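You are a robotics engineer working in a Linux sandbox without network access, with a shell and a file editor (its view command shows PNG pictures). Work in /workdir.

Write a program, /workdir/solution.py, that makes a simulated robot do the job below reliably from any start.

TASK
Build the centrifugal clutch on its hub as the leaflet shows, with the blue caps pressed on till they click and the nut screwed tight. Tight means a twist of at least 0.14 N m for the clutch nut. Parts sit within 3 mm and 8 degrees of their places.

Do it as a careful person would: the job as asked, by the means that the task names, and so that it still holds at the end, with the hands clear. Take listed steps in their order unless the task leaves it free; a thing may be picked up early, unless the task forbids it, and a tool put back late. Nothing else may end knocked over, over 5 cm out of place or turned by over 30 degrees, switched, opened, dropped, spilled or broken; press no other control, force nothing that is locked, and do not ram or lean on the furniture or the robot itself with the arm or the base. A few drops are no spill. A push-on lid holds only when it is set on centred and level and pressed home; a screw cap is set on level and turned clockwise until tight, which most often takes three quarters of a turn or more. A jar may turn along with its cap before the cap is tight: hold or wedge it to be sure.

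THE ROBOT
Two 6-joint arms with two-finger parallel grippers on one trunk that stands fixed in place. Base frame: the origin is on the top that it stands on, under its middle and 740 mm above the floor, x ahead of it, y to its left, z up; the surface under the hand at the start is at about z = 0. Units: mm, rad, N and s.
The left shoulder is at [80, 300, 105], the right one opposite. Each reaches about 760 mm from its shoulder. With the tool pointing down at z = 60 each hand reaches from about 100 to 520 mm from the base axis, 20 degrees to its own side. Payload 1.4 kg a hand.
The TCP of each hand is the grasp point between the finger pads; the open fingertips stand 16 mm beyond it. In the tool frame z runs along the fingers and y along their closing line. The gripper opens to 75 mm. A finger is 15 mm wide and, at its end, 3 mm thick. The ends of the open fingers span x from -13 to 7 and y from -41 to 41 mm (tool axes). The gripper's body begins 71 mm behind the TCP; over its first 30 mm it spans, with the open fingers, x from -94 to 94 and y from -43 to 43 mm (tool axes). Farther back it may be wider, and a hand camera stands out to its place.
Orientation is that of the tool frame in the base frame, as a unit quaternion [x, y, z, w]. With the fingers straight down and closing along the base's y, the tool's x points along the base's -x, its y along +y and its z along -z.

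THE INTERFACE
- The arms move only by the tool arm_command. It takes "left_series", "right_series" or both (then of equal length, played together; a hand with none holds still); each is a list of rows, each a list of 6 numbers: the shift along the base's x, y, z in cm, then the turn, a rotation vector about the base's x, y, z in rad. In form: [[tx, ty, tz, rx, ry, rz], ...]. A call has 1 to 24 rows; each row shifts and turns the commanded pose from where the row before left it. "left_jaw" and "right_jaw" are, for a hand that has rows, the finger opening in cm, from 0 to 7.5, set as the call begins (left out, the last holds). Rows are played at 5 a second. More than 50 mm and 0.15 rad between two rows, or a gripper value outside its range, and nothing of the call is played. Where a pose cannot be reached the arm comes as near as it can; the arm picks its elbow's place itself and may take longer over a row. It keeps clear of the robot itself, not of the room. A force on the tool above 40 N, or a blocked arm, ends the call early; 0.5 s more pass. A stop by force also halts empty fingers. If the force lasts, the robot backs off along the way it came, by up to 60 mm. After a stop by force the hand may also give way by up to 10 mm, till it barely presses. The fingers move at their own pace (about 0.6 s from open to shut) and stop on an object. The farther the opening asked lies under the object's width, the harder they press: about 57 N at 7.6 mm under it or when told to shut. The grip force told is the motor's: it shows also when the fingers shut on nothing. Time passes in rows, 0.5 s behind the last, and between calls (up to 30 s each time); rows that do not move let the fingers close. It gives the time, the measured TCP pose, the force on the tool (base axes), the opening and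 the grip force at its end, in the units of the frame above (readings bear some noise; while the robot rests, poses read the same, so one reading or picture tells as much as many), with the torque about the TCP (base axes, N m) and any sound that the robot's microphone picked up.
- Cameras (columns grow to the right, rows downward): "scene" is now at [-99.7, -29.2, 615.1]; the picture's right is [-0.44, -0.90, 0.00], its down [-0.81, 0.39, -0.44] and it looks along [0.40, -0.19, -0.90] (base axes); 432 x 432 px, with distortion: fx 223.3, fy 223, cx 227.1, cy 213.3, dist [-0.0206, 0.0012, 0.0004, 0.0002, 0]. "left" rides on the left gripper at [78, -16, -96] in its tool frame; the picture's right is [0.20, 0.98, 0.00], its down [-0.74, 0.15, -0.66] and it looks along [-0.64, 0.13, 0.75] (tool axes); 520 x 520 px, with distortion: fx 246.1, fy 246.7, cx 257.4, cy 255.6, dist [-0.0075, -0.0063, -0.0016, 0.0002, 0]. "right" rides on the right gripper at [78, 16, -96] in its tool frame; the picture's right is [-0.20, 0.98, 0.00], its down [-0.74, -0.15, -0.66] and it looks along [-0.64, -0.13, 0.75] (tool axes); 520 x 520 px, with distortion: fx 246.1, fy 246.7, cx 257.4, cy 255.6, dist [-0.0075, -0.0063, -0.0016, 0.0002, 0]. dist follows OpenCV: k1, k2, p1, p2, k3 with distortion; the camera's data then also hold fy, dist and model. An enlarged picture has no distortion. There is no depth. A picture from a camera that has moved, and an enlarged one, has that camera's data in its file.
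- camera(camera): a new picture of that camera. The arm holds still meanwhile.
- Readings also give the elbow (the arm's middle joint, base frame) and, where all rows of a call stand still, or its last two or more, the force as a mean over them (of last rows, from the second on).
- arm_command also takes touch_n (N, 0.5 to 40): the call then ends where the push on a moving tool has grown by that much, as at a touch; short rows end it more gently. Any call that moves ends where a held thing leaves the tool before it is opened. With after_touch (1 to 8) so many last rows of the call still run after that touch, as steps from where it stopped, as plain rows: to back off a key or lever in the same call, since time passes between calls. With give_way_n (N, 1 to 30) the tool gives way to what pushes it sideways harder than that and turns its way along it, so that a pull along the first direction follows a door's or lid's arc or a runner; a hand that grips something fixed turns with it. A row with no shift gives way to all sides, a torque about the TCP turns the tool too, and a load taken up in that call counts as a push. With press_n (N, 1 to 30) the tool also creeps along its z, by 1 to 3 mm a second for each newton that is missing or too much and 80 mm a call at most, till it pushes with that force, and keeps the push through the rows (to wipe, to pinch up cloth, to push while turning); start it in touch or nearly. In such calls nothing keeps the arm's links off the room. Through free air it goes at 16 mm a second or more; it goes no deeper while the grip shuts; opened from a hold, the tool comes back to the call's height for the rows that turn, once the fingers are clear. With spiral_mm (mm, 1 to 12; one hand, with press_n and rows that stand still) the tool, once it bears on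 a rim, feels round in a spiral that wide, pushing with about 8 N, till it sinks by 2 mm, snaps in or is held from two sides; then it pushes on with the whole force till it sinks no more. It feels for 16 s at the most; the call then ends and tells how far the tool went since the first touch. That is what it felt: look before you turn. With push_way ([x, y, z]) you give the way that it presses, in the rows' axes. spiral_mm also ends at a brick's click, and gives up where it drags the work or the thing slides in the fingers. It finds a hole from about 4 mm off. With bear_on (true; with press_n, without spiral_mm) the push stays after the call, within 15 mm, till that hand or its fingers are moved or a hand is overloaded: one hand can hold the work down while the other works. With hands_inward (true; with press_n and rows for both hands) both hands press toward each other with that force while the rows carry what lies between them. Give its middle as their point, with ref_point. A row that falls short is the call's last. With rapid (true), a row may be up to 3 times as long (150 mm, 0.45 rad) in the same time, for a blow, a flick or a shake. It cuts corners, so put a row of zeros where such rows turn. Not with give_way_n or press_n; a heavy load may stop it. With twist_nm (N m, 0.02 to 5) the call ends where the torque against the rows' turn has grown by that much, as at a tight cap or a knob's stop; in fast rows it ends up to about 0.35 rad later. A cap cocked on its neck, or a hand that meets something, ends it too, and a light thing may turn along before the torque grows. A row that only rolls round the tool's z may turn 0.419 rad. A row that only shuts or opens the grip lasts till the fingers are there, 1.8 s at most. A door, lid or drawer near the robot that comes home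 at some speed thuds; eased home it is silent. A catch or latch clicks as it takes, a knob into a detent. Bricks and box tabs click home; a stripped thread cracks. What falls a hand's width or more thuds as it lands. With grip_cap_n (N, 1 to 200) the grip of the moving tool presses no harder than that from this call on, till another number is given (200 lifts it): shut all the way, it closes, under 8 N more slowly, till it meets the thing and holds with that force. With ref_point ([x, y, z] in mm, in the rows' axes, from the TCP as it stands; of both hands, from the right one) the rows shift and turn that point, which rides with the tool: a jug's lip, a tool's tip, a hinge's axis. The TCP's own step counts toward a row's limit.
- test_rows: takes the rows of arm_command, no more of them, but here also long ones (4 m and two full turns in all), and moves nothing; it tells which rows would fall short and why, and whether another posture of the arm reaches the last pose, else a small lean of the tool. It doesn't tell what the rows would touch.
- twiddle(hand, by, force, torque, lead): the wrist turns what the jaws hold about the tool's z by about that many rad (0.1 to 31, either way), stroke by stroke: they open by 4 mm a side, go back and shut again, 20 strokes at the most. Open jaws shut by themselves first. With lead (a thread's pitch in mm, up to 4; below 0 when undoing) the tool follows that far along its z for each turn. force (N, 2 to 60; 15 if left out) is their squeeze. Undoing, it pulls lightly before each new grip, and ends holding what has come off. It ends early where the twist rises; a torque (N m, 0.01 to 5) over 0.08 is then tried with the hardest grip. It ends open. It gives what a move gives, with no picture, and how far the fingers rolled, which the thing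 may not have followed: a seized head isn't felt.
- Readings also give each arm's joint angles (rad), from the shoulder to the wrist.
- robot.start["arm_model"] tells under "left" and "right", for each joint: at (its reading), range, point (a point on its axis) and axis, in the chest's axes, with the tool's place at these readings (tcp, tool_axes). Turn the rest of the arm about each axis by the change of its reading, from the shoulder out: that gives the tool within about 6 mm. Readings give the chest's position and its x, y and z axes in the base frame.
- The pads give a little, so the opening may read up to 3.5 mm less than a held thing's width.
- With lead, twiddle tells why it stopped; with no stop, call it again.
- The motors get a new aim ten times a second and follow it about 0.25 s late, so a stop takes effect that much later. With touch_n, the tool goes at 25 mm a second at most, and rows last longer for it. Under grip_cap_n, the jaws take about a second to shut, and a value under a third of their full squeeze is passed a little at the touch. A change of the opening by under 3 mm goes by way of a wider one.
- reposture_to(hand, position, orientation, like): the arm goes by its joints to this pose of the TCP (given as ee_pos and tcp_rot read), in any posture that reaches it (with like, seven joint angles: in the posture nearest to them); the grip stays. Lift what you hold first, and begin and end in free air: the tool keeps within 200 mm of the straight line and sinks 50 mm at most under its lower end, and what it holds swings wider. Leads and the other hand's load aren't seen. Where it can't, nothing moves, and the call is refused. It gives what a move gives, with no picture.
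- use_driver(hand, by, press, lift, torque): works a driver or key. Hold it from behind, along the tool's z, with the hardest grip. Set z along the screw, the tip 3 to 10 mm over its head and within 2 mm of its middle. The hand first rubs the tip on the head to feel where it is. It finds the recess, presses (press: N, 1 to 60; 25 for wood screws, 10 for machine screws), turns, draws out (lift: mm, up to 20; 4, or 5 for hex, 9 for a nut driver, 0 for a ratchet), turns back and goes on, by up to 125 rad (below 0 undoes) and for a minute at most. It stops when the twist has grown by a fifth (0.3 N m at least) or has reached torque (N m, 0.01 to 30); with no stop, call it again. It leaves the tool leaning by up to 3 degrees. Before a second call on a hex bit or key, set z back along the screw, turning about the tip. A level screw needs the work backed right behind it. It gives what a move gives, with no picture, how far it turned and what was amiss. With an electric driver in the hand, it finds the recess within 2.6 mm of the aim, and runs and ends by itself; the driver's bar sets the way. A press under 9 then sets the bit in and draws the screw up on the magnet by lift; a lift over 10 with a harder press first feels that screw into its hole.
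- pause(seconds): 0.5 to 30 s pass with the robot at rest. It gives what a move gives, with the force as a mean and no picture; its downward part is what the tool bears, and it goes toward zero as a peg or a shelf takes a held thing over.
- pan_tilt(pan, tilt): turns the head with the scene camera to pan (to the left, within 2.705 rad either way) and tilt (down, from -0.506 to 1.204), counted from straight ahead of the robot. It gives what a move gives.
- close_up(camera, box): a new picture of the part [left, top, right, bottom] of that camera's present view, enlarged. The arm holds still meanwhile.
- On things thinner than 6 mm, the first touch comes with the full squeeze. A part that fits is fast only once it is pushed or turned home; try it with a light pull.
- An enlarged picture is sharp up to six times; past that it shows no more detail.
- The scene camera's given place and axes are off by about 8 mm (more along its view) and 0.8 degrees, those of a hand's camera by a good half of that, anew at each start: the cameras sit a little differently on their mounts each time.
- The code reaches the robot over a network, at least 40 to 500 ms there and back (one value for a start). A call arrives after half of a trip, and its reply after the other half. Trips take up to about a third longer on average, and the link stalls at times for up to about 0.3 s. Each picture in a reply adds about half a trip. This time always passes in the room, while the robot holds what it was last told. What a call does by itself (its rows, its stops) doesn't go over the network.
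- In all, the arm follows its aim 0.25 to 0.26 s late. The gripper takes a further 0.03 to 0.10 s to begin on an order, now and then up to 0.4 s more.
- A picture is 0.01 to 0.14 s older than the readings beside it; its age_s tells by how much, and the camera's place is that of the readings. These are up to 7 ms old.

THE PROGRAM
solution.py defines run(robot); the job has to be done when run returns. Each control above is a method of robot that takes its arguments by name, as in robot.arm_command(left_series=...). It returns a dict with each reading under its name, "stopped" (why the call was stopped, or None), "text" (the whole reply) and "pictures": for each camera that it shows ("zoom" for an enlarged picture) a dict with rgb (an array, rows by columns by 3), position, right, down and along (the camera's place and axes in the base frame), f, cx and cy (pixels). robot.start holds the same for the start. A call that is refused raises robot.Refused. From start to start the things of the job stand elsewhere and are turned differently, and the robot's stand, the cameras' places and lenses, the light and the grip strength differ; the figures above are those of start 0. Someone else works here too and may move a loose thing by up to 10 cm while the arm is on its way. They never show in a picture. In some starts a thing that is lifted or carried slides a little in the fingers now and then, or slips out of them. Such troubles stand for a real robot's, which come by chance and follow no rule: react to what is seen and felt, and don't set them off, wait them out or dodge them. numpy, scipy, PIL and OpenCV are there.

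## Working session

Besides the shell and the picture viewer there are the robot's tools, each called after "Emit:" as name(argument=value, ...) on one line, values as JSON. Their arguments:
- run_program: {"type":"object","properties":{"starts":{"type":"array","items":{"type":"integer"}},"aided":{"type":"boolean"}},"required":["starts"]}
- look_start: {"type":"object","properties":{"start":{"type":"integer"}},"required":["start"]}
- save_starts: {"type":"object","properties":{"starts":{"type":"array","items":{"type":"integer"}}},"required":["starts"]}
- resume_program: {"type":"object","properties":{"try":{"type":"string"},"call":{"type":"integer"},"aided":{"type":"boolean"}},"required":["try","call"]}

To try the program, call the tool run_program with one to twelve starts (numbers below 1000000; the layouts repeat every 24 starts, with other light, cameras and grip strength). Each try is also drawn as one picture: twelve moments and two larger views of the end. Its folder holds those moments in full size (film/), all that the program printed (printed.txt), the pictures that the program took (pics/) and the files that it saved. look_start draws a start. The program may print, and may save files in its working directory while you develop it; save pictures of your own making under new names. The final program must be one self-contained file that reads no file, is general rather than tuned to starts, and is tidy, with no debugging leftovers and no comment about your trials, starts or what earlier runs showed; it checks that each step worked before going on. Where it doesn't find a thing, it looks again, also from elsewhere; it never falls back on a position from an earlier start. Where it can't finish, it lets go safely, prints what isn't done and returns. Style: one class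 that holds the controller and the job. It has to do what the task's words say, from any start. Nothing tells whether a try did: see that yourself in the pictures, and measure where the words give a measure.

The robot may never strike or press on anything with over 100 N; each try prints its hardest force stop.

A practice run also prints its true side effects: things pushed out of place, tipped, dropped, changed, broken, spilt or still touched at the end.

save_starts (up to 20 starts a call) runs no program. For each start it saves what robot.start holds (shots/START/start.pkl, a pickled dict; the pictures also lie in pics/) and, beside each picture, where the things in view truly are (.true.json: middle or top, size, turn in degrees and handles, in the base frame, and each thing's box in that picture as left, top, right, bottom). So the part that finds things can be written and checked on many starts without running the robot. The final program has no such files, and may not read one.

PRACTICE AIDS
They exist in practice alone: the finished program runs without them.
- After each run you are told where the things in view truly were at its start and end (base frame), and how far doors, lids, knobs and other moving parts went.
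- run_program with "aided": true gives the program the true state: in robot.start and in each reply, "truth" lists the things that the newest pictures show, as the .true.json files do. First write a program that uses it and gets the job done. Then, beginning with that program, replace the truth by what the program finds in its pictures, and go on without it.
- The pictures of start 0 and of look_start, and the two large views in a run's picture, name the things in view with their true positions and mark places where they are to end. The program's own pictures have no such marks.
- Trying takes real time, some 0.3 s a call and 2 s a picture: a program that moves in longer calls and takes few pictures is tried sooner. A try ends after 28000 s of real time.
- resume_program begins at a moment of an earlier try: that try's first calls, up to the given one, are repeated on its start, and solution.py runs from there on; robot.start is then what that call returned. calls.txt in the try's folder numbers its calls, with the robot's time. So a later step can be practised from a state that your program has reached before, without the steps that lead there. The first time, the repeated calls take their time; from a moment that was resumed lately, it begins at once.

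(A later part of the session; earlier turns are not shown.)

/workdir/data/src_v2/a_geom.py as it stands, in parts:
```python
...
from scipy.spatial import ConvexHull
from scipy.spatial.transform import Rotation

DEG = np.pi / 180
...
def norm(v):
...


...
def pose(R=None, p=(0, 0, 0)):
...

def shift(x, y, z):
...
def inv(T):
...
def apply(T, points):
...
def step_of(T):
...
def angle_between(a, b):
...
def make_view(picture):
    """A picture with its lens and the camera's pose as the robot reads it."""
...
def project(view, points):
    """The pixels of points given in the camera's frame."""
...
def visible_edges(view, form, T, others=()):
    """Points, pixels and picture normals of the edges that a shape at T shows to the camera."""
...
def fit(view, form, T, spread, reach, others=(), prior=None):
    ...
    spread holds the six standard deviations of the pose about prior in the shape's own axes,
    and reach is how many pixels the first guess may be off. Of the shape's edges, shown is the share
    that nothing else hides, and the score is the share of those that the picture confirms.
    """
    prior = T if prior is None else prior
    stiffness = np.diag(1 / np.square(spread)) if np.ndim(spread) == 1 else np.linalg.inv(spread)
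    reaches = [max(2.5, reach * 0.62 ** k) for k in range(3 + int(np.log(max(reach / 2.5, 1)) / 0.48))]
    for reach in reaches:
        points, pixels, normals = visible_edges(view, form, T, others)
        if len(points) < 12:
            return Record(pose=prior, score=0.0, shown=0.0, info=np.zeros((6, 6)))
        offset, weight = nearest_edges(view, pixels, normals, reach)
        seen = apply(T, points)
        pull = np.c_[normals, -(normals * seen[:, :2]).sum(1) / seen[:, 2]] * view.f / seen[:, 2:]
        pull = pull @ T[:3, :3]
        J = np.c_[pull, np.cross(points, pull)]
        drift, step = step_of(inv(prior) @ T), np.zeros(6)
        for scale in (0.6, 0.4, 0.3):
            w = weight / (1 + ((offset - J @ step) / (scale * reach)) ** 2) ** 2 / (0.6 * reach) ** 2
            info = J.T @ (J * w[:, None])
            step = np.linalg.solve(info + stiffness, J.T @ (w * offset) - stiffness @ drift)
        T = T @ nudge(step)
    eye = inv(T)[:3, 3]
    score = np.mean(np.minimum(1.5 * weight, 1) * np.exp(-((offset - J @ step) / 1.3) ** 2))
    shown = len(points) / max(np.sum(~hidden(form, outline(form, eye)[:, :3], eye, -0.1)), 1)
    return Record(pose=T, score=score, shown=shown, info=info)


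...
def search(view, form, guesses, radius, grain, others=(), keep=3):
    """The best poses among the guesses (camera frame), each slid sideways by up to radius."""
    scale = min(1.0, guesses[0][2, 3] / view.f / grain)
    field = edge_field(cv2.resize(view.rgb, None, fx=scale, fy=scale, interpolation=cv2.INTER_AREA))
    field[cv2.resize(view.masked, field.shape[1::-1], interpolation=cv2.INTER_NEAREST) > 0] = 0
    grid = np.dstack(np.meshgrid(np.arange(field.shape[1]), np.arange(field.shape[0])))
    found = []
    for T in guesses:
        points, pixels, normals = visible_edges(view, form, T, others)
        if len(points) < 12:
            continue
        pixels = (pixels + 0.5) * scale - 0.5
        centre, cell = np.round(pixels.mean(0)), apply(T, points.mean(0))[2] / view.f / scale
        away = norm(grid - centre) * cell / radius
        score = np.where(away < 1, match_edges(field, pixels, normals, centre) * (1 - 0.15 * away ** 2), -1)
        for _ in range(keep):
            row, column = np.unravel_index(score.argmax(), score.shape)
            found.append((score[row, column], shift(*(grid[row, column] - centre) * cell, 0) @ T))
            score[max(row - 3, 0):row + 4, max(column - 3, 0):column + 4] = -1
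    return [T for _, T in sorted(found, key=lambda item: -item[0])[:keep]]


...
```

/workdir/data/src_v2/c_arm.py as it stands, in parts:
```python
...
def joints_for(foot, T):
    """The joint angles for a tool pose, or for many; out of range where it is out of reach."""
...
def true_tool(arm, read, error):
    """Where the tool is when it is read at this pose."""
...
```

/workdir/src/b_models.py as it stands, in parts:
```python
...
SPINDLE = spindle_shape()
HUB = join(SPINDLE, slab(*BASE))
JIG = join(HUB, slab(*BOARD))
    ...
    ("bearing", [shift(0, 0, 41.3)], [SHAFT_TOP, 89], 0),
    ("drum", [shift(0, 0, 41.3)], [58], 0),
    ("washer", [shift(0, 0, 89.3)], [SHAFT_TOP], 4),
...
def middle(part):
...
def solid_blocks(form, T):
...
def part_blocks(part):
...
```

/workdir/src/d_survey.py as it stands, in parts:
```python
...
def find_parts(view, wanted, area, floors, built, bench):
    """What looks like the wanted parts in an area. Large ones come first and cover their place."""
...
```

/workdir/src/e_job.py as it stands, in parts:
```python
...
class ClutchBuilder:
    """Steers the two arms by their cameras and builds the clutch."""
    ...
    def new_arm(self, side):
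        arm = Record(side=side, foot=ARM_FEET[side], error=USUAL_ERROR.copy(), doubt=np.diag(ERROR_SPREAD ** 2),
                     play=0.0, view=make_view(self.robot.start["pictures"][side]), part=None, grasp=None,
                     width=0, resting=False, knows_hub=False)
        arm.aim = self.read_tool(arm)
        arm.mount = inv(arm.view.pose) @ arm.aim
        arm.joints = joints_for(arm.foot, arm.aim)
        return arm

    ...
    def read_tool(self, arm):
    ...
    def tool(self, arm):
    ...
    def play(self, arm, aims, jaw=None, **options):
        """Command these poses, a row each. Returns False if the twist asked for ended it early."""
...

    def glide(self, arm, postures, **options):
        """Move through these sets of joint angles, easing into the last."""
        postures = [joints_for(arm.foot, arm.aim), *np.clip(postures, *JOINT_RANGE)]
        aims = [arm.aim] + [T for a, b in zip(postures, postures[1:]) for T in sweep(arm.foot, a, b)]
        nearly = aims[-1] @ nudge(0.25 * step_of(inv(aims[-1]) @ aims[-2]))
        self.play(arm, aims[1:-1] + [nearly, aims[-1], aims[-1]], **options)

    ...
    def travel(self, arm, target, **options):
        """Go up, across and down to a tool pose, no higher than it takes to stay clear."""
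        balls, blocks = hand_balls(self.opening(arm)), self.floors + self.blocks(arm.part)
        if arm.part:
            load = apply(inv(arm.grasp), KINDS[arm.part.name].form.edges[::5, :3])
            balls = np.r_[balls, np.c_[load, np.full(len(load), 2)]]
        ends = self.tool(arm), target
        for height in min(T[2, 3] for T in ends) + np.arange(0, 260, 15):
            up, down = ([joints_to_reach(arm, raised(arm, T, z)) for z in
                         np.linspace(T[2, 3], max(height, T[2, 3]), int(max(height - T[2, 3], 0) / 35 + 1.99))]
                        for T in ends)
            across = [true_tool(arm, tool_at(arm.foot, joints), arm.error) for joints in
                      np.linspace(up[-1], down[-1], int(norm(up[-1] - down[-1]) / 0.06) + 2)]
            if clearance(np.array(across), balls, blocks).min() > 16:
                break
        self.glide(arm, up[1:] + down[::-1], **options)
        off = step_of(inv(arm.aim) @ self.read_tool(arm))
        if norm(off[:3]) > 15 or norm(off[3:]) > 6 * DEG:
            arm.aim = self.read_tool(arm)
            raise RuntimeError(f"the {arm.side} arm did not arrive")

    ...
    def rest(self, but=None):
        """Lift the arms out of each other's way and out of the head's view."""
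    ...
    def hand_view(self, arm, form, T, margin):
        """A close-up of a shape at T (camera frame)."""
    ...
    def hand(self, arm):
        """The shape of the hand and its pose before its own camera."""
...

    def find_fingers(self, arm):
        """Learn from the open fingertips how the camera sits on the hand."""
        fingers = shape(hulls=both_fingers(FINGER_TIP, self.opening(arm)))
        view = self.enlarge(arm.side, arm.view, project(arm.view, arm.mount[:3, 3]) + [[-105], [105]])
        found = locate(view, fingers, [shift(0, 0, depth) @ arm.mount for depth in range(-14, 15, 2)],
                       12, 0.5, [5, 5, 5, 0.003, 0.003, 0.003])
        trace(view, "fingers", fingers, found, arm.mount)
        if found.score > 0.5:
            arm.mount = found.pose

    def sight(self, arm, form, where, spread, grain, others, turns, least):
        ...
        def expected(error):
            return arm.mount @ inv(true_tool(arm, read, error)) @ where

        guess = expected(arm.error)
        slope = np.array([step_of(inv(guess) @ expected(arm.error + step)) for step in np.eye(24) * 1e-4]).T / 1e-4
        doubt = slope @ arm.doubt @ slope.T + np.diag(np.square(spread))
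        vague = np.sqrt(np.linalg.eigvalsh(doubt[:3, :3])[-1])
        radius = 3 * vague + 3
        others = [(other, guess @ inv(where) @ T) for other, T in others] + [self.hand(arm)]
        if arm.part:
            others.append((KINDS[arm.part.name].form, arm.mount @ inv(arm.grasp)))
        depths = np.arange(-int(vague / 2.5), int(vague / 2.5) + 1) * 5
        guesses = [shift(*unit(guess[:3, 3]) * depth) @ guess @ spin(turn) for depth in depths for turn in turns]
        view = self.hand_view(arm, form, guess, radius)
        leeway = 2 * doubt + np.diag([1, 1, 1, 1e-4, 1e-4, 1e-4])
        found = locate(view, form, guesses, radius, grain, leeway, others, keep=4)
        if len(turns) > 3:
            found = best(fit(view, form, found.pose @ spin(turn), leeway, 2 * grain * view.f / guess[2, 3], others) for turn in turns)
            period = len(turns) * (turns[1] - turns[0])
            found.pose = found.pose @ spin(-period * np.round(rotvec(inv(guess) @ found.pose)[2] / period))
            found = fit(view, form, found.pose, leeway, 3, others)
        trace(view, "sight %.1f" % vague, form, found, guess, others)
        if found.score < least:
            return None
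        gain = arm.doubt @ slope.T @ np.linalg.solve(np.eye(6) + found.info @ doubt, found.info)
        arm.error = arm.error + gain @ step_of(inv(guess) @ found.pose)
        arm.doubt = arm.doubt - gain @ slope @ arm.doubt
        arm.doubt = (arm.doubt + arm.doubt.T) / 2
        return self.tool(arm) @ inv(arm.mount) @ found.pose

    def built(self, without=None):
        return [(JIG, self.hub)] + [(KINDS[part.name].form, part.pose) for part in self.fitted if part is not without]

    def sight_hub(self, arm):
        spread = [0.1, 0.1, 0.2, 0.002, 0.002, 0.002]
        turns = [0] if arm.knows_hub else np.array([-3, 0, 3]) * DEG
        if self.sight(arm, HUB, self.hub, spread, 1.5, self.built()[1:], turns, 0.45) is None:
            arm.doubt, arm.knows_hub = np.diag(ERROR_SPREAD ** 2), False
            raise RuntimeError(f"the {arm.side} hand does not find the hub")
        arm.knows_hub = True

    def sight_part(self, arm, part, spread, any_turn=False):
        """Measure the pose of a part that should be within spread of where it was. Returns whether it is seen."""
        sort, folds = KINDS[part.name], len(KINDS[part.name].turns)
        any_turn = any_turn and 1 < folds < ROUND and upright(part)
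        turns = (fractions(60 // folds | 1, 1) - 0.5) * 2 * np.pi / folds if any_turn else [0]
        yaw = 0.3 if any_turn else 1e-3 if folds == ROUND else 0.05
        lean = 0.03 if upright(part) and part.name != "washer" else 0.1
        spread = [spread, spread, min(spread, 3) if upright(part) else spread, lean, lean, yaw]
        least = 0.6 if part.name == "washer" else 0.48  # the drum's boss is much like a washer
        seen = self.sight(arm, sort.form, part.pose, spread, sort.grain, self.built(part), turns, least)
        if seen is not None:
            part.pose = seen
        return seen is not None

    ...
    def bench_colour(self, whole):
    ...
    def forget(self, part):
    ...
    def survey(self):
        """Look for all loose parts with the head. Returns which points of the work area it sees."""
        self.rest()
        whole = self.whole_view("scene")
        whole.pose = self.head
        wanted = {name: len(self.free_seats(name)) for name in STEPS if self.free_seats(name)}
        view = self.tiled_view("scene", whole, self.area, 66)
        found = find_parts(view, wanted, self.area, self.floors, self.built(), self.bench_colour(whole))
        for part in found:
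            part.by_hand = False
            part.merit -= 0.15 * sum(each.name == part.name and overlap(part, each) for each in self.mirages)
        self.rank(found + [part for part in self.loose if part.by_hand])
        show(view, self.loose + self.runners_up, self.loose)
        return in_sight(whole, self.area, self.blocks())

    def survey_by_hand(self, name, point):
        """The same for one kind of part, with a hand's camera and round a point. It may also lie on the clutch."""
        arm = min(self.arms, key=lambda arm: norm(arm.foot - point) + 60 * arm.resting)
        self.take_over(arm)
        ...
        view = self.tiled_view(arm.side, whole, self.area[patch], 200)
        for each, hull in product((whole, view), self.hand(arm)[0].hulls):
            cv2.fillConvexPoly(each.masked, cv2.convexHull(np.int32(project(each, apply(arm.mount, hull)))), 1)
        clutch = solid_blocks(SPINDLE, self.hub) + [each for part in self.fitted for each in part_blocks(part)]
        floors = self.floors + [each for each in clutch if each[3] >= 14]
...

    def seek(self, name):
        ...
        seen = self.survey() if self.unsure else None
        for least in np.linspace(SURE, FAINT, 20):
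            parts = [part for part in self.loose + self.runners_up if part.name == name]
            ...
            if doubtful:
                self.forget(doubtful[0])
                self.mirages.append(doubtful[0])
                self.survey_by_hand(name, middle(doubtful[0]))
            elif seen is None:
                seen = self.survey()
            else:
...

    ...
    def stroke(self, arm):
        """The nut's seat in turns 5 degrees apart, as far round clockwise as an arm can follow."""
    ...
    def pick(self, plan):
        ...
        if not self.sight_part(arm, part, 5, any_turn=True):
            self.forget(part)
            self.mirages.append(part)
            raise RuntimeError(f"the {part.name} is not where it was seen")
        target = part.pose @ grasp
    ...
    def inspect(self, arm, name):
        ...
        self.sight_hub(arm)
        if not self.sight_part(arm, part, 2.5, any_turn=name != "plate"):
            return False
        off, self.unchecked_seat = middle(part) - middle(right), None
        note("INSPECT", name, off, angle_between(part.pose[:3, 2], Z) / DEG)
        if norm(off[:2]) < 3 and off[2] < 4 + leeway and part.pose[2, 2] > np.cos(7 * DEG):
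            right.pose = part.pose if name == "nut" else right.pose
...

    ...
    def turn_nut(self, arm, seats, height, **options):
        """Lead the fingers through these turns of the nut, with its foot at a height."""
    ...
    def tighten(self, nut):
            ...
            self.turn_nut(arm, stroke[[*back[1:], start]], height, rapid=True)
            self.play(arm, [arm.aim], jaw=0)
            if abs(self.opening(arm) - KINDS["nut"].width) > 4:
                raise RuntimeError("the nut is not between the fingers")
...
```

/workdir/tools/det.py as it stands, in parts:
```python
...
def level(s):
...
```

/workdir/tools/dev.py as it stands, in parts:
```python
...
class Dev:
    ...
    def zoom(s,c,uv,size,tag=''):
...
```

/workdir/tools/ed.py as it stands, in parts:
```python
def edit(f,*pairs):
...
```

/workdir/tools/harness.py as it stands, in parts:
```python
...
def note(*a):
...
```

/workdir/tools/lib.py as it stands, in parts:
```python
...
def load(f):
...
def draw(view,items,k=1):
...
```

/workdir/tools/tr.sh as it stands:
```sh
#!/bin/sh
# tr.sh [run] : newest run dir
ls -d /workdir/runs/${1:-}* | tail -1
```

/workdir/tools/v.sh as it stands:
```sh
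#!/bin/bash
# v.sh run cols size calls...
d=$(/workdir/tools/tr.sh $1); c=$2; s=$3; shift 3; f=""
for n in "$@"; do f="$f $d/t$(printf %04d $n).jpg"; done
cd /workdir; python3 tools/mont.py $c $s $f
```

View /workdir/view/m.png

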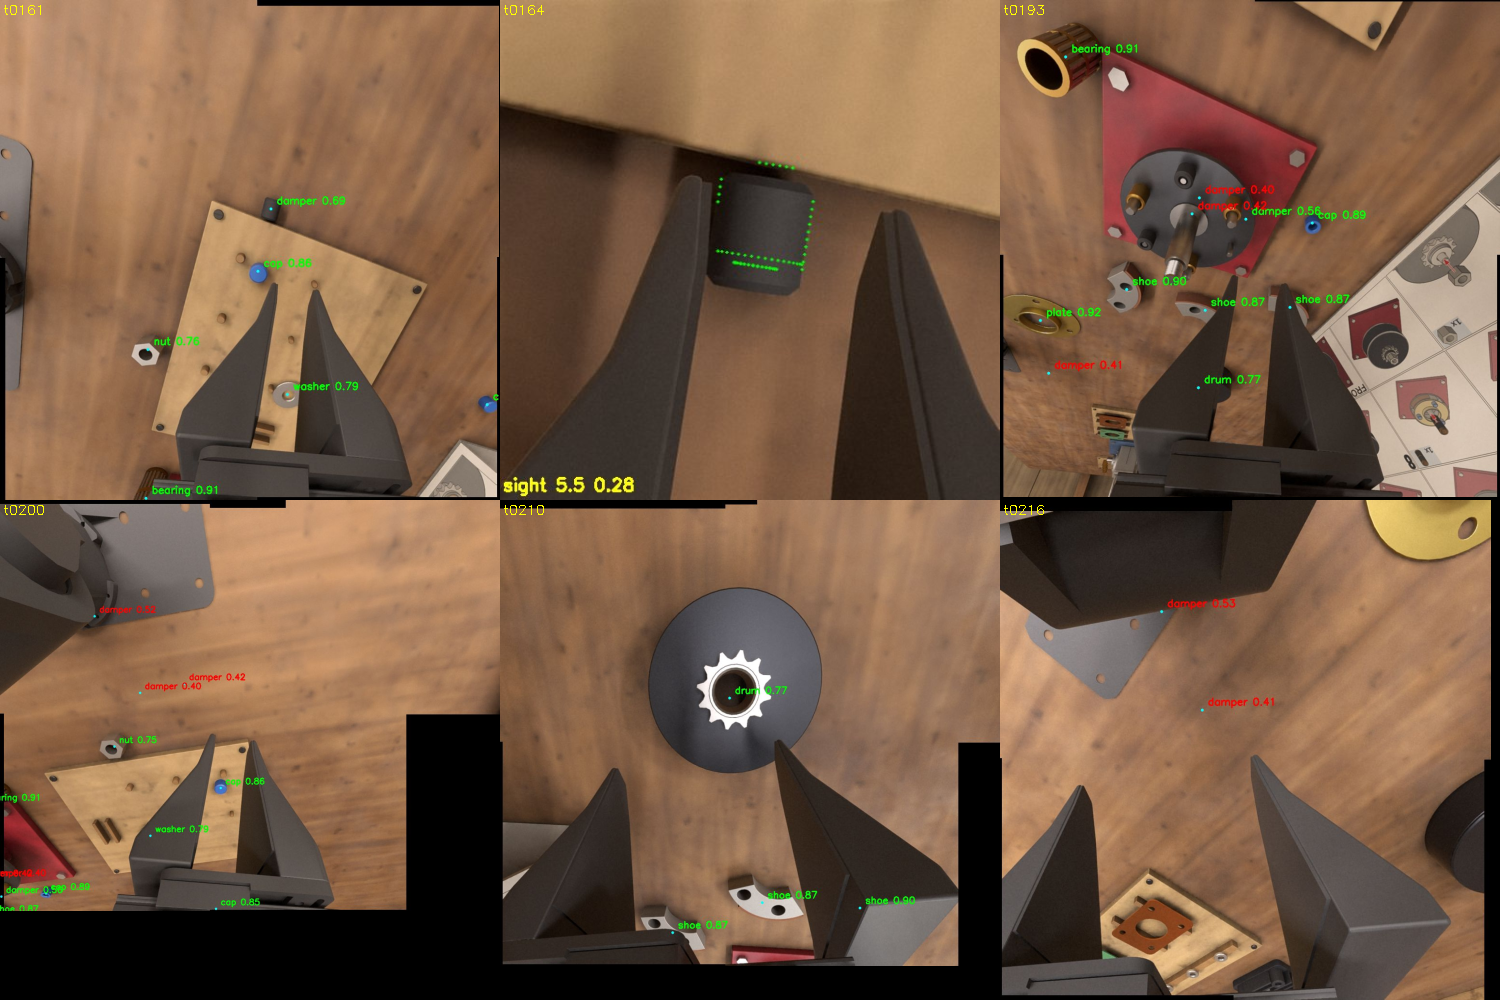

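```bash
cd /workdir; grep -E "^(3[3-5]|44[0-9]|45[0-3]|59[0-9]|6[0-5][0-9]) " runs/036_start48/trace.txt | cut -c1-120; ls runs/036_start48/t06[3-5]*; tools/v.sh 036_start48 4 370 35 453 553 559 633 649 665 681
```

```text
33 sight 20.3 0.84 1.00 [3.3 9.2 -3.3 -0.3 1.7 -0.0]
35 sight 6.2 0.00 0.63 [3.5 9.6 24.1 -0.0 0.0 -0.0]
35 TROUBLE the bush is not where it was seen
440 sight 5.1 0.72 0.96 [-0.5 -1.5 -0.7 -0.4 -0.4 0.2]
442 sight 1.5 0.69 0.96 [0.1 0.2 0.4 0.1 0.1 -0.2]
444 pick drum [0.1 -0.4 -0.5 0.3 -0.1 -0.2]
445 grip 42.30 57.00
447 load 0.70 0.93 [-1.0 -0.4 -0.1 -0.2 0.1 -0.1]
449 load 0.70 0.93 [0.0 0.0 -0.0 0.1 -0.0 -0.2]
450 sight 1.4 0.96 0.16 [0.3 -1.3 -0.0 -0.4 -0.6 -0.2]
452 load 0.65 0.94 [8.3 2.5 2.6 3.4 -11.6 0.6]
453 sight 0.8 0.25 0.14 [2.0 0.6 2.0 0.1 -0.0 -0.4]
453 TROUBLE the right hand does not find the hub
590 sight 1.5 0.76 0.23 [-0.2 0.6 -0.2 0.0 -0.0 0.2]
591 sight 2.5 0.77 1.00 [0.5 -0.1 1.2 0.3 -0.0 4.8]
591 INSPECT nut [0.4 0.2 10.2] 0.32
591 CK t=964 clock 810.40
595 sight 1.4 0.98 0.13 [-0.3 0.1 -0.9 0.1 0.2 0.0]
597 sight 1.2 0.86 1.00 [-0.3 0.5 0.3 -0.2 0.0 0.2]
601 stroke 8 102.86 18.00 0.07 0.07 [1.1 2.3 -0.5]
603 sight 1.5 0.77 1.00 [-0.2 -0.5 2.4 0.2 0.2 0.0]
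607 stroke 8 100.88 18.00 0.06 0.06 [3.0 2.1 -0.3]
609 sight 1.5 0.79 1.00 [-0.5 -0.6 1.4 0.4 1.2 -0.1]
613 stroke 8 100.36 18.00 0.08 0.08 [1.7 3.1 0.1]
615 sight 1.4 0.79 1.00 [-0.0 -0.0 0.7 0.0 1.6 0.0]
619 stroke 8 99.97 18.00 0.07 0.07 [0.5 2.7 -0.2]
621 sight 1.4 0.80 1.00 [-0.4 -0.4 0.2 0.1 2.1 -0.0]
625 stroke 8 99.34 18.00 0.05 0.05 [1.8 2.8 0.3]
627 sight 1.4 0.77 1.00 [-0.4 -0.2 0.0 -0.3 2.6 0.0]
631 stroke 8 98.61 18.00 0.05 0.05 [-1.3 2.7 -0.5]
633 sight 1.4 0.76 1.00 [-0.4 -0.5 -0.2 -0.4 2.5 -0.1]
635 TROUBLE the nut is not between the fingers
641 sight 1.4 0.97 0.13 [-0.2 0.2 -1.0 0.0 0.1 -0.0]
643 sight 1.2 0.81 1.00 [0.2 0.1 0.8 -0.2 0.3 -12.0]
647 stroke 10 98.29 18.00 0.02 0.02 [0.2 4.8 -0.1]
649 sight 1.4 0.73 1.00 [-0.1 -0.2 0.0 -0.0 2.6 -0.1]
651 TROUBLE the nut is not between the fingers
657 sight 1.4 0.96 0.13 [-0.1 -0.3 -1.0 -0.1 0.1 0.0]
659 sight 1.2 0.79 1.00 [0.7 0.3 0.6 -0.1 0.0 -21.2]
runs/036_start48/t0633.jpg
runs/036_start48/t0641.jpg
runs/036_start48/t0643.jpg
runs/036_start48/t0649.jpg
runs/036_start48/t0657.jpg
runs/036_start48/t0659.jpg
```

View /workdir/view/m.png

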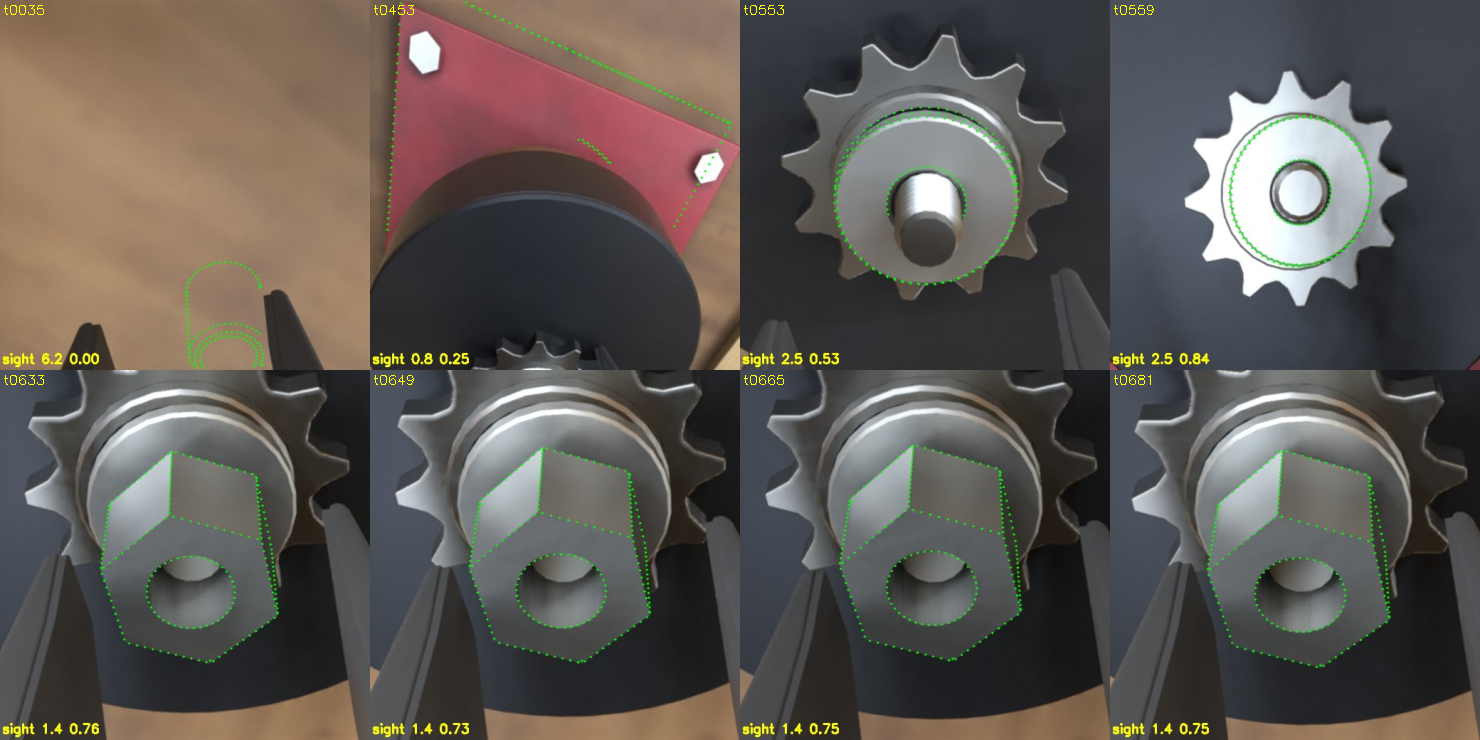

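```bash
cd /workdir; grep -E "^(1|2|53[0-9]|54[0-9]|55[0-9]|6[6-9][0-9]) " runs/036_start48/trace.txt | cut -c1-120; grep -h fingers runs/03[2-6]*/trace.txt | grep -v TROUB
```

```text
1 fingers 0.82 0.95 [3.8 4.7 -6.2 0.0 0.1 0.1]
2 fingers 0.81 0.99 [4.0 0.0 -2.9 -0.1 0.0 -0.0]
531 sight 1.7 0.78 0.99 [0.4 0.4 0.2 -0.0 -0.1 -0.0]
533 pick washer [0.2 0.2 -0.7 -0.0 -0.1 0.1]
534 grip 26.40 27.30
536 load 0.81 0.77 [0.0 -0.0 -0.1 0.4 0.2 -0.0]
538 sight 1.5 0.92 0.19 [-0.1 0.9 -0.4 0.0 0.0 -0.0]
540 load 0.83 0.77 [0.3 -0.1 0.5 -0.4 0.1 -0.0]
541 sight 0.6 0.95 0.15 [0.2 -0.3 0.2 -0.3 -0.2 -0.0]
546 settled [0.6 0.1 -0.1 -0.4 -0.1 -0.1]
547 lowered 99.90 98.52 [0.2 -1.1 0.2] 26.40
548 lowered 93.30 91.81 [4.2 1.1 2.9] 26.40
552 sight 1.1 0.87 0.23 [-0.3 0.4 -0.1 0.1 -0.0 0.1]
553 sight 2.5 0.53 0.92 [-0.1 0.1 1.9 -3.4 -1.2 -0.0]
553 TROUBLE the washer is not seen on its seat
558 sight 2.1 0.88 0.26 [1.3 0.8 -0.3 0.4 -0.1 -0.0]
559 sight 2.5 0.84 0.96 [-0.1 -0.6 3.0 -5.1 1.5 0.0]
559 INSPECT washer [0.3 -0.4 2.9] 5.31
559 CK t=903 clock 756.50
559 PLAN nut 0.53 0.53
663 stroke 0 98.00 18.00 0.05 0.05 [0.8 4.3 1.3]
665 sight 1.4 0.75 1.00 [-0.1 -0.3 -0.4 -0.4 3.4 -0.1]
667 TROUBLE the nut is not between the fingers
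673 sight 1.4 0.97 0.13 [-0.0 0.2 -0.9 -0.0 0.1 0.0]
675 sight 1.2 0.78 1.00 [0.3 0.2 0.3 0.0 -0.0 -19.8]
679 stroke 0 97.25 18.00 0.08 0.08 [2.7 5.3 0.2]
681 sight 1.4 0.75 1.00 [-0.3 -0.2 0.1 -0.4 3.5 -0.3]
683 TROUBLE the nut is not between the fingers
683 ABORT
683 END t=1149 21:46:27 {'close_up': 203, 'arm_command': 783, 'pan_tilt': 1, 'camera': 5}
1 fingers 0.76 0.94 [10.5 1.3 -6.6 0.1 0.1 -0.0]
2 fingers 0.85 0.97 [-1.9 3.2 1.4 0.1 0.0 -0.1]
1 fingers 0.84 1.00 [-1.7 -0.7 7.2 0.2 -0.0 -0.2]
2 fingers 0.81 0.99 [-3.9 -7.2 -1.3 0.2 0.0 -0.1]
1 fingers 0.84 0.95 [7.2 -1.7 -9.3 0.1 0.1 -0.0]
2 fingers 0.83 0.95 [3.4 2.4 -7.2 -0.1 0.0 0.0]
1 fingers 0.82 0.95 [3.8 4.7 -6.2 0.0 0.1 0.1]
2 fingers 0.81 0.99 [4.0 0.0 -2.9 -0.1 0.0 -0.0]
1 fingers 0.85 1.00 [-8.3 1.6 2.4 0.2 0.0 -0.1]
2 fingers 0.80 0.97 [6.6 1.3 -3.6 -0.1 0.0 0.1]
```

```bash
cd /workdir; ls runs/036_start48/film | tail -4; sed -n '620,636p;644,651p' runs/036_start48/calls.txt | tr '\n' ';'; d=runs/036_start48; python3 tools/mont.py 3 480 $d/t0449.jpg $d/t0450.jpg $d/t0452.jpg runs/033_start25/t0568.jpg $(ls $d/film/* | tail -2)
```

```text
08_550s.png
09_735s.png
10_862s.png
11_1003s.png
620 881.2 s arm_command;621 881.5 s close_up;622 885.0 s arm_command;623 886.1 s arm_command;624 891.7 s arm_command;625 894.9 s arm_command;626 896.3 s arm_command;627 896.6 s close_up;628 900.1 s arm_command;629 901.2 s arm_command;630 906.8 s arm_command;631 909.9 s arm_command;632 911.1 s arm_command;633 911.3 s close_up;634 914.9 s arm_command;635 916.0 s arm_command;636 917.0 s arm_command;644 928.5 s arm_command;645 929.6 s arm_command;646 935.3 s arm_command;647 938.0 s arm_command;648 939.2 s arm_command;649 939.4 s close_up;650 943.0 s arm_command;651 944.1 s arm_command;
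```

View /workdir/view/m.png

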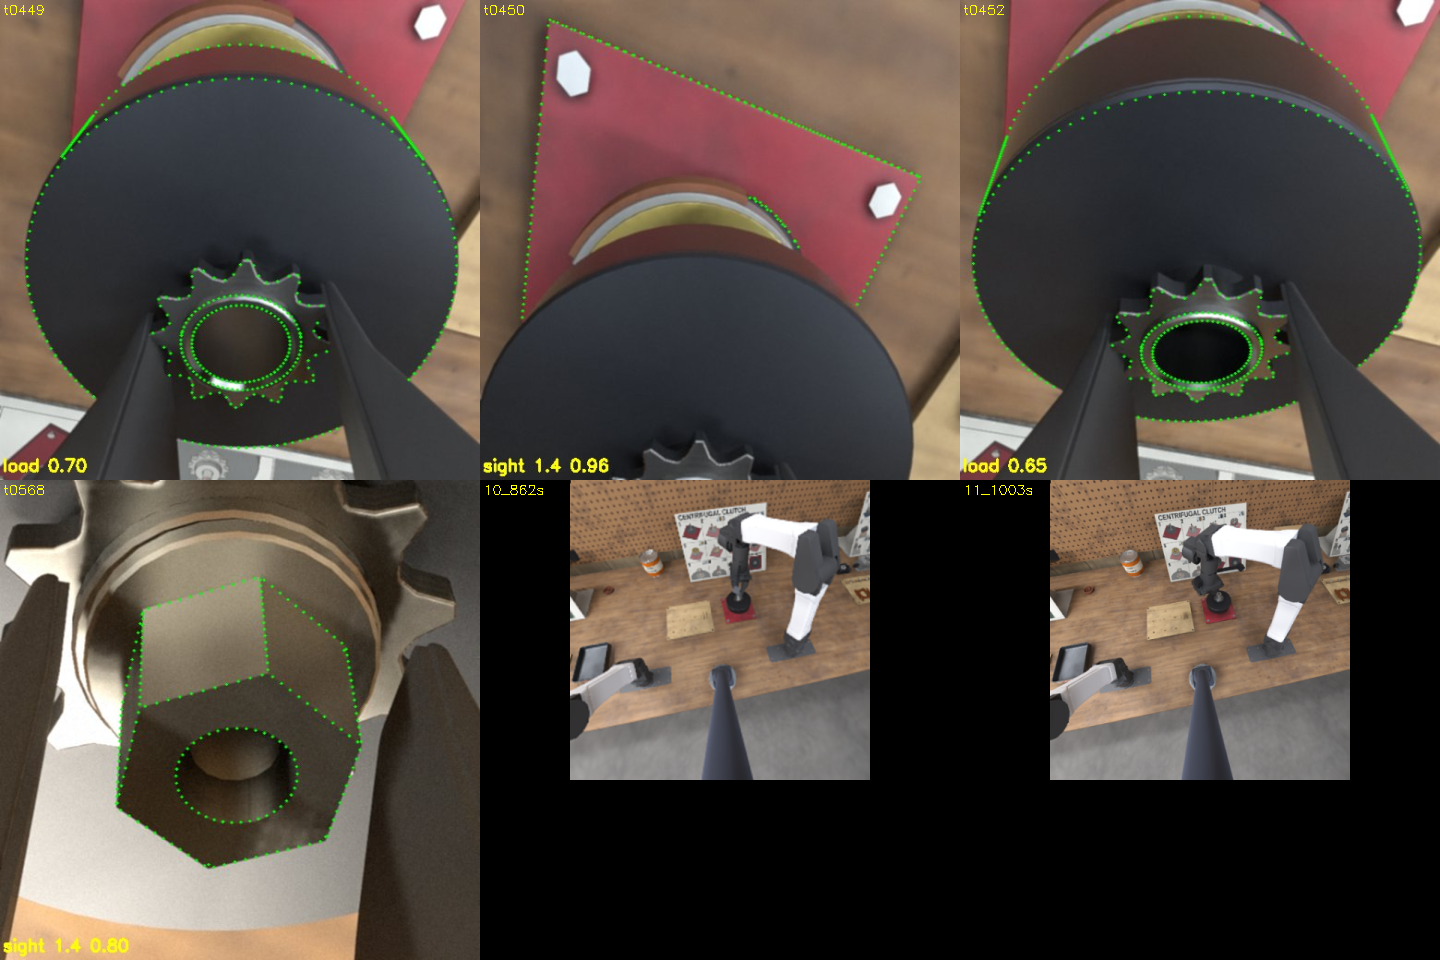

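```bash
cd /workdir; ls runs/036_start48/pics | sed -n '1,3p;$p'; cat > /tmp/a.py <<'E'
import sys; sys.path.insert(0,'/workdir/tools')
from lib import *
import json
d='runs/036_start48'
for c in sorted(int(f.split('/ck')[1][:-4]) for f in glob.glob(d+'/ck*')):
    b=pickle.load(open(f'{d}/ck{c}.pkl','rb')); r=pickle.load(open(f'{d}/rd{c}.pkl','rb'))
    print(c,*[step_of(inv(a.aim)@pose(Rotation.from_quat(r[a.side+'_tcp_rot']).as_matrix(),r[a.side+'_ee_pos']))/UNITS[6:12] for a in b['arms']])
print((b['arms'][1].error/UNITS))
E
python3 /tmp/a.py
```

```text
000_left.json
000_left.png
000_right.json
727_zoom.png
14 [ 1.92 -1.4   0.78  0.    0.31  0.  ] [ 1.89 -0.8  -0.24 -0.02  0.31 -0.16]
84 [ 1.03 -1.4   0.46  0.    0.15  0.  ] [ 1.26 -0.24  1.06  0.04  0.36 -0.01]
109 [ 0.93 -1.4   0.49  0.    0.15  0.  ] [ 1.01 -0.48  1.38  0.06  0.51  0.13]
133 [ 0.93 -1.4   0.49  0.07  0.15 -0.09] [ 0.45 -0.59  1.64  0.1   0.24  0.12]
157 [ 0.93 -1.4   0.49  0.07  0.15 -0.09] [ 2.29 -0.14  3.64  0.04  0.51  0.04]
184 [ 0.81 -1.4   0.41  0.07  0.15 -0.09] [ 2.14 -0.09  2.64 -0.02  0.47 -0.07]
210 [ 0.81 -1.4   0.41  0.07  0.15 -0.09] [ 0.76 -1.91  0.87  0.14  0.21 -0.01]
235 [ 1.07 -1.1   0.66  0.    0.15  0.  ] [ 2.38 -1.51  1.94  0.21  0.35 -0.  ]
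261 [ 1.27 -1.1   0.61  0.    0.15  0.  ] [ 0.84  1.86  1.2  -0.36  0.3  -0.07]
285 [ 1.27 -1.1   0.61  0.    0.15  0.  ] [ 2.35  0.83  0.33 -0.16  0.29  0.27]
313 [ 1.27 -1.1   0.61  0.    0.15  0.  ] [ 2.57  1.06  1.   -0.03  0.37 -0.03]
347 [ 1.27 -1.1   0.61  0.07  0.15 -0.09] [ 2.11 -0.15  2.59  0.09  0.5   0.04]
381 [ 1.17 -1.1   0.64  0.07  0.15 -0.09] [ 1.78  0.21  0.52 -0.02  0.36  0.01]
414 [ 1.17 -1.1   0.64 -0.02  0.15 -0.16] [ 2.67 -0.31 -0.25  0.02  0.47  0.07]
438 [ 1.17 -1.1   0.64 -0.02  0.15 -0.16] [-0.2   2.12  0.84 -0.15 -0.05 -0.  ]
510 [ 1.07 -1.2   0.66 -0.02  0.06 -0.16] [-0.04  0.74 -1.29 -0.32  0.17 -0.13]
559 [ 1.53 -1.11  0.87  0.06  0.06  0.  ] [ 0.04 -0.35 -3.1   0.26  0.25 -0.15]
591 [ 1.31 -1.01  0.81 -0.01 -0.01  0.09] [-1.31 -1.56 -1.66  0.16  0.03 -0.07]
[ -0.39   0.79  -0.19  -1.07  -0.71  -0.19  -3.32 -16.17   0.48  -0.05  -0.87  -0.     1.24  -0.04  -1.13  -0.02   0.08  -0.3   -0.25   0.22  -0.16  -0.02  -0.03   0.12]
```

```bash
cd /workdir; cat > /tmp/a.py <<'E'
import sys; sys.path.insert(0,'/workdir/tools')
from lib import *
import json
d='runs/036_start48'
calls=[l.split() for l in open(d+'/calls.txt')]; zc=[int(l[0]) for l in calls if l[-1]=='close_up']; zs=sorted(glob.glob(d+'/pics/*zoom.json')); print(len(zc),len(zs))
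b=pickle.load(open(f'{d}/ck591.pkl','rb')); a=b['arms'][1]
def cam(f):
    j=json.load(open(f)); return pose(Rotation.from_matrix(np.array([j['right'],j['down'],j['along']]).T).as_matrix(),j['position'])
st=pickle.load(open('shots/0/start.pkl','rb')); m0=inv(make_view(st['pictures']['right']).pose)@pose(Rotation.from_quat(st['right_tcp_rot']).as_matrix(),st['right_ee_pos'])
for c,f in zip(zc,zs):
    if c in (449,450,452,453) or c>594:
        R=cam(f)@m0; T=inv(b['hub'])@true_tool(a,R,a.error); print(c,apply(T,BETWEEN_TIPS),T[:2,2]/DEG,joints_for(a.foot,R)/DEG)
E
python3 /tmp/a.py
```

```text
238 238
449 [  0.04   0.47 150.63] [ 2.29 -0.76] [33.21 15.88 77.12 85.73  0.54  4.31]
450 [  0.04   0.47 150.63] [ 2.29 -0.76] [33.21 15.88 77.12 85.73  0.54  4.31]
452 [  6.59  -0.85 121.14] [ 4.03 -1.14] [33.28 14.71 85.18 77.07  0.59  4.29]
453 [  2.91  -0.24 102.21] [ 1.06 -0.52] [33.27 16.79 87.18 76.01  0.54  4.28]
595 [ -0.91  -1.89 133.91] [-0.08 -0.11] [  40.99    4.13   95.19   81.84    0.16 -107.89]
597 [ -2.38  -1.27 109.72] [-0.36 -0.1 ] [  41.15    3.91  100.9    76.62    0.17 -107.68]
603 [ -1.8   -0.38 106.71] [-0.17  0.56] [25.07  5.97 99.58 76.07 -0.13 95.51]
609 [ -0.76  -0.1  106.67] [0.1  0.88] [24.96  5.97 99.66 75.84 -0.52 95.74]
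615 [ -0.32  -2.97 107.1 ] [0.46 0.99] [24.35  5.95 99.64 75.6  -0.73 95.31]
621 [ -0.78  -1.43 104.56] [0.12 0.97] [ 24.67   6.11 100.    75.38  -0.6   95.32]
627 [  0.13  -4.28 104.42] [0.26 0.74] [24.32  6.24 99.87 75.18 -0.43 95.4 ]
633 [ -0.52  -3.94 104.42] [0.62 0.84] [ 24.21   5.86 100.33  74.79  -0.65  94.82]
641 [ -2.98  -6.73 131.78] [-0.4  -0.18] [  40.09    4.04   95.77   81.66    0.27 -108.62]
643 [ -2.45  -6.95 104.77] [-0.38 -0.19] [  40.11    4.04  101.91   75.5     0.27 -108.6 ]
649 [ -1.28  -6.7  103.6 ] [0.04 0.74] [23.85  6.35 99.92 75.23 -0.34 94.82]
657 [ -2.71  -8.25 131.2 ] [-0.56 -0.11] [  39.76    4.28   95.63   81.73    0.22 -108.91]
659 [ -1.6   -7.62 104.24] [-0.33 -0.35] [  40.09    4.19  101.9    75.31    0.43 -108.62]
665 [ -1.22  -6.91 103.29] [0.24 0.71] [ 23.79   6.18 100.19  74.95  -0.39  94.91]
673 [ -2.78  -8.21 130.77] [-0.6 -0.2] [  39.83    4.3    95.73   81.65    0.31 -108.78]
675 [ -2.2   -7.98 103.77] [-0.54 -0.2 ] [  39.93    4.28  101.88   75.46    0.3  -108.78]
681 [ -0.95  -6.97 100.51] [0.16 0.9 ] [ 23.71   6.5  100.49  74.46  -0.53  94.2 ]
```

```bash
cd /workdir; python3 - <<'E'
import sys; sys.path.insert(0,'tools')
from ed import edit
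edit('src/a_geom.py',
'''    score = np.mean(np.minimum(1.5 * weight, 1) * np.exp(-((offset - J @ step) / 1.3) ** 2))
''','''    crowded = np.exp(-cdist(pixels, pixels, "sqeuclidean") * (T[2, 3] / view.f / 1.7) ** 2).sum(1)
    score = np.average(np.minimum(1.5 * weight, 1) * np.exp(-((offset - J @ step) / 1.3) ** 2), weights=1 / crowded)
''',
'from scipy.spatial.transform','from scipy.spatial.distance import cdist\nfrom scipy.spatial.transform',
'''        points, pixels, normals = visible_edges(view, form, T, others)
        if len(points) < 12:
            continue
''','''        points, pixels, normals = visible_edges(unmasked, form, T, others)
        if len(points) < 12:
            continue
''',
'''    found = []
    for T in guesses:''','''    unmasked = Record(**{**vars(view), "masked": np.zeros_like(view.masked)})
    found = []
    for T in guesses:''')
edit('src/b_models.py','[shift(0, 0, 41.3)], [58], 0)','[shift(0, 0, 41.3)], [89.4, 58], 0)')
edit('src/e_job.py',
'''        arm.mount = inv(arm.view.pose) @ arm.aim
''','''        arm.mount = arm.given_mount = inv(arm.view.pose) @ arm.aim
''',
'''        off = step_of(inv(arm.aim) @ self.read_tool(arm))
        if norm(off[:3]) > 15 or norm(off[3:]) > 6 * DEG:
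            arm.aim = self.read_tool(arm)
''','''        off = self.take_up_lag(arm)
        if norm(off[:3]) > 15 or norm(off[3:]) > 6 * DEG:
''',
'''    def glide(self''','''    def take_up_lag(self, arm):
        """Count further moves from where the free hand has come to rest. Returns how far that is off."""
        off, arm.aim = step_of(inv(arm.aim) @ self.read_tool(arm)), self.read_tool(arm)
        note("lag", off)
        return off

    def glide(self''',
'''    def find_fingers''','''    def mask_hand(self, arm, view):
        for hull in self.hand(arm)[0].hulls:
            corners = cv2.convexHull(np.int32(project(view, apply(arm.mount, hull))))
            cv2.polylines(cv2.fillConvexPoly(view.masked, corners, 1), [corners], True, 1, int(view.f / 100) + 1)

    def find_fingers''',
('        others = [(other, guess @ inv(where) @ T) for other, T in others] + [self.hand(arm)]\n','        if arm.part:\n            others.append'),
'''        view = self.hand_view(arm, form, guess, radius)
        self.mask_hand(arm, view)
        read = view.pose @ arm.given_mount
        guess = expected(arm.error)
        others = [(other, guess @ inv(where) @ T) for other, T in others]
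''',
'''        view = self.hand_view(arm, form, guess, radius)
        leeway =''','        leeway =',
'        return self.tool(arm) @ inv(arm.mount) @ found.pose\n','        return true_tool(arm, read, arm.error) @ inv(arm.mount) @ found.pose\n',
'        if found.score < least:\n','        if found.score < least or found.shown < 0.08:\n',
'''    def built(self, without=None):
        return [(JIG, self.hub)] + [''','''    def built(self, base, without=None):
        return [(base, self.hub)] + [''',
'self.built()[1:]','self.built(HUB)[1:]','self.built(part), turns','self.built(SPINDLE, part), turns',
'self.floors, self.built(), self.bench','self.floors, self.built(JIG), self.bench','floors, self.built(), self.bench','floors, self.built(JIG), self.bench',
('        for each, hull in product((whole, view)','        clutch = solid'),'''        self.mask_hand(arm, whole)
        self.mask_hand(arm, view)
''',
'''            self.forget(part)
            self.mirages.append(part)
''','''            self.forget(part)
''',
'''                self.forget(doubtful[0])
                self.mirages.append(doubtful[0])
                self.survey_by_hand(name, middle(doubtful[0]))
''','''                self.forget(doubtful[0])
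                self.survey_by_hand(name, middle(doubtful[0]))
                if not any(part.name == name and part.by_hand and part.merit > SURE for part in self.loose):
                    self.mirages.append(doubtful[0])
''',
'for least in np.linspace(SURE, FAINT, 20):','for least in [SURE] * 14 + [*np.linspace(SURE, LIKELY, 8)]:',
'''        least = 0.6 if part.name == "washer" else 0.48  # the drum's boss is much like a washer
''','','self.built(SPINDLE, part), turns, least)','self.built(SPINDLE, part), turns, 0.48)',
'''        if not self.sight_part(arm, part, 2.5, any_turn=name != "plate"):
            return False
''','''        if not self.sight_part(arm, part, 2.5, any_turn=name != "plate"):
            return False
        if name == "washer" and self.sight_part(arm, next(each for each in self.fitted if each.name == "bearing"), 0.5):
            return False  # a washer would hide the bearing: that was the drum's boss
''',
'''            self.play(arm, [arm.aim], jaw=0)
            if abs''','''            self.take_up_lag(arm)
            self.turn_nut(arm, stroke[[start]], height, jaw=0)
            if abs''')
E
sed -i 's/|pick|/|pick|lag|/' tools/sh.sh
cat > tools/hdet.py <<'E'
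"""re-run find_parts on saved hand views: hdet.py run name calls..."""
from det import *
d=glob.glob('runs/'+sys.argv[1]+'*')[0]; name=sys.argv[2]
for c in map(int,sys.argv[3:]):
    m,hub,_=level(f'{d}/sv{c}.pkl'); k=max(x for x in [int(f.split('/ck')[1][:-4]) for f in glob.glob(d+'/ck*')] if x<=c)
    b=ClutchBuilder.__new__(ClutchBuilder); b.__dict__=pickle.load(open(f'{d}/ck{k}.pkl','rb'))
    clutch = solid_blocks(SPINDLE, b.hub) + [each for part in b.fitted for each in part_blocks(part)]
    patch=b.area[norm((b.area-m.pose[:3,3])[:,:2])<260]; t0=time.time()
    f=find_parts(m,{name:3},patch,b.floors+[e for e in clutch if e[3]>=14],b.built(JIG),b.bench_colour(m))
    print(c,'%.0fs'%(time.time()-t0),['%.2f(%.2f %.2f %.2f) t%d %s'%(p.merit,p.found.score,p.found.shown,p.ring,angle_between(p.pose[:3,2],Z)/DEG,middle(p).astype(int)) for p in f[:3]])
E
python3 tools/hdet.py 036_start57 damper 161 193 200 216 263 319 333; python3 tools/hdet.py 035 bearing 42 600;  python3 tools/hdet.py 035 plate 450; python3 tools/det.py
```

```text
161 4s ['0.73(0.73 0.85 1.00) t90 [257 416   6]']
193 4s ['0.66(0.74 0.70 0.93) t0 [307 101  45]', '0.60(0.72 0.61 0.90) t0 [289  38  45]', '0.45(0.61 0.75 0.95) t89 [317  74  45]']
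200 3s []
216 3s []
263 3s []
319 3s []
333 3s []
450 1s ['0.45(0.45 1.00 0.99) t0 [ 144 -448    5]']
46 14s plate 0.45(0.45 1.00 0.0) t0/0
47 16s -plate
27 16s -damper
25 10s bush 0.69(0.69 1.00 0.0) t89/0
33 11s 
24 45s washer 0.54(0.54 1.00 0.0) t21/27
71 14s -plate, -drum FALSE: drum 0.76 t0
57 10s 
48 42s Traceback (most recent call last):
  File "/workdir/tools/hdet.py", line 5, in <module>
    m,hub,_=level(f'{d}/sv{c}.pkl'); k=max(x for x in [int(f.split('/ck')[1][:-4]) for f in glob.glob(d+'/ck*')] if x<=c)
                                       ~~~^^^^^^^^^^^^^^^^^^^^^^^^^^^^^^^^^^^^^^^^^^^^^^^^^^^^^^^^^^^^^^^^^^^^^^^^^^^^^^^
ValueError: max() iterable argument is empty
```

```bash
cd /workdir; python3 - <<'E'
import sys; sys.argv=['','035','plate','450']; sys.path.insert(0,'tools')
exec(open('tools/hdet.py').read())
cv2.imwrite('view/a.jpg',cv2.resize(draw(m,[(KINDS['plate'].form,inv(m.pose)@f[0].pose),(KINDS['plate'].form,f[0].found.pose)][1:]),None,fx=.6,fy=.6,interpolation=cv2.INTER_AREA))
E
```

```text
450 1s ['0.45(0.45 1.00 0.99) t0 [ 144 -448    5]']
```

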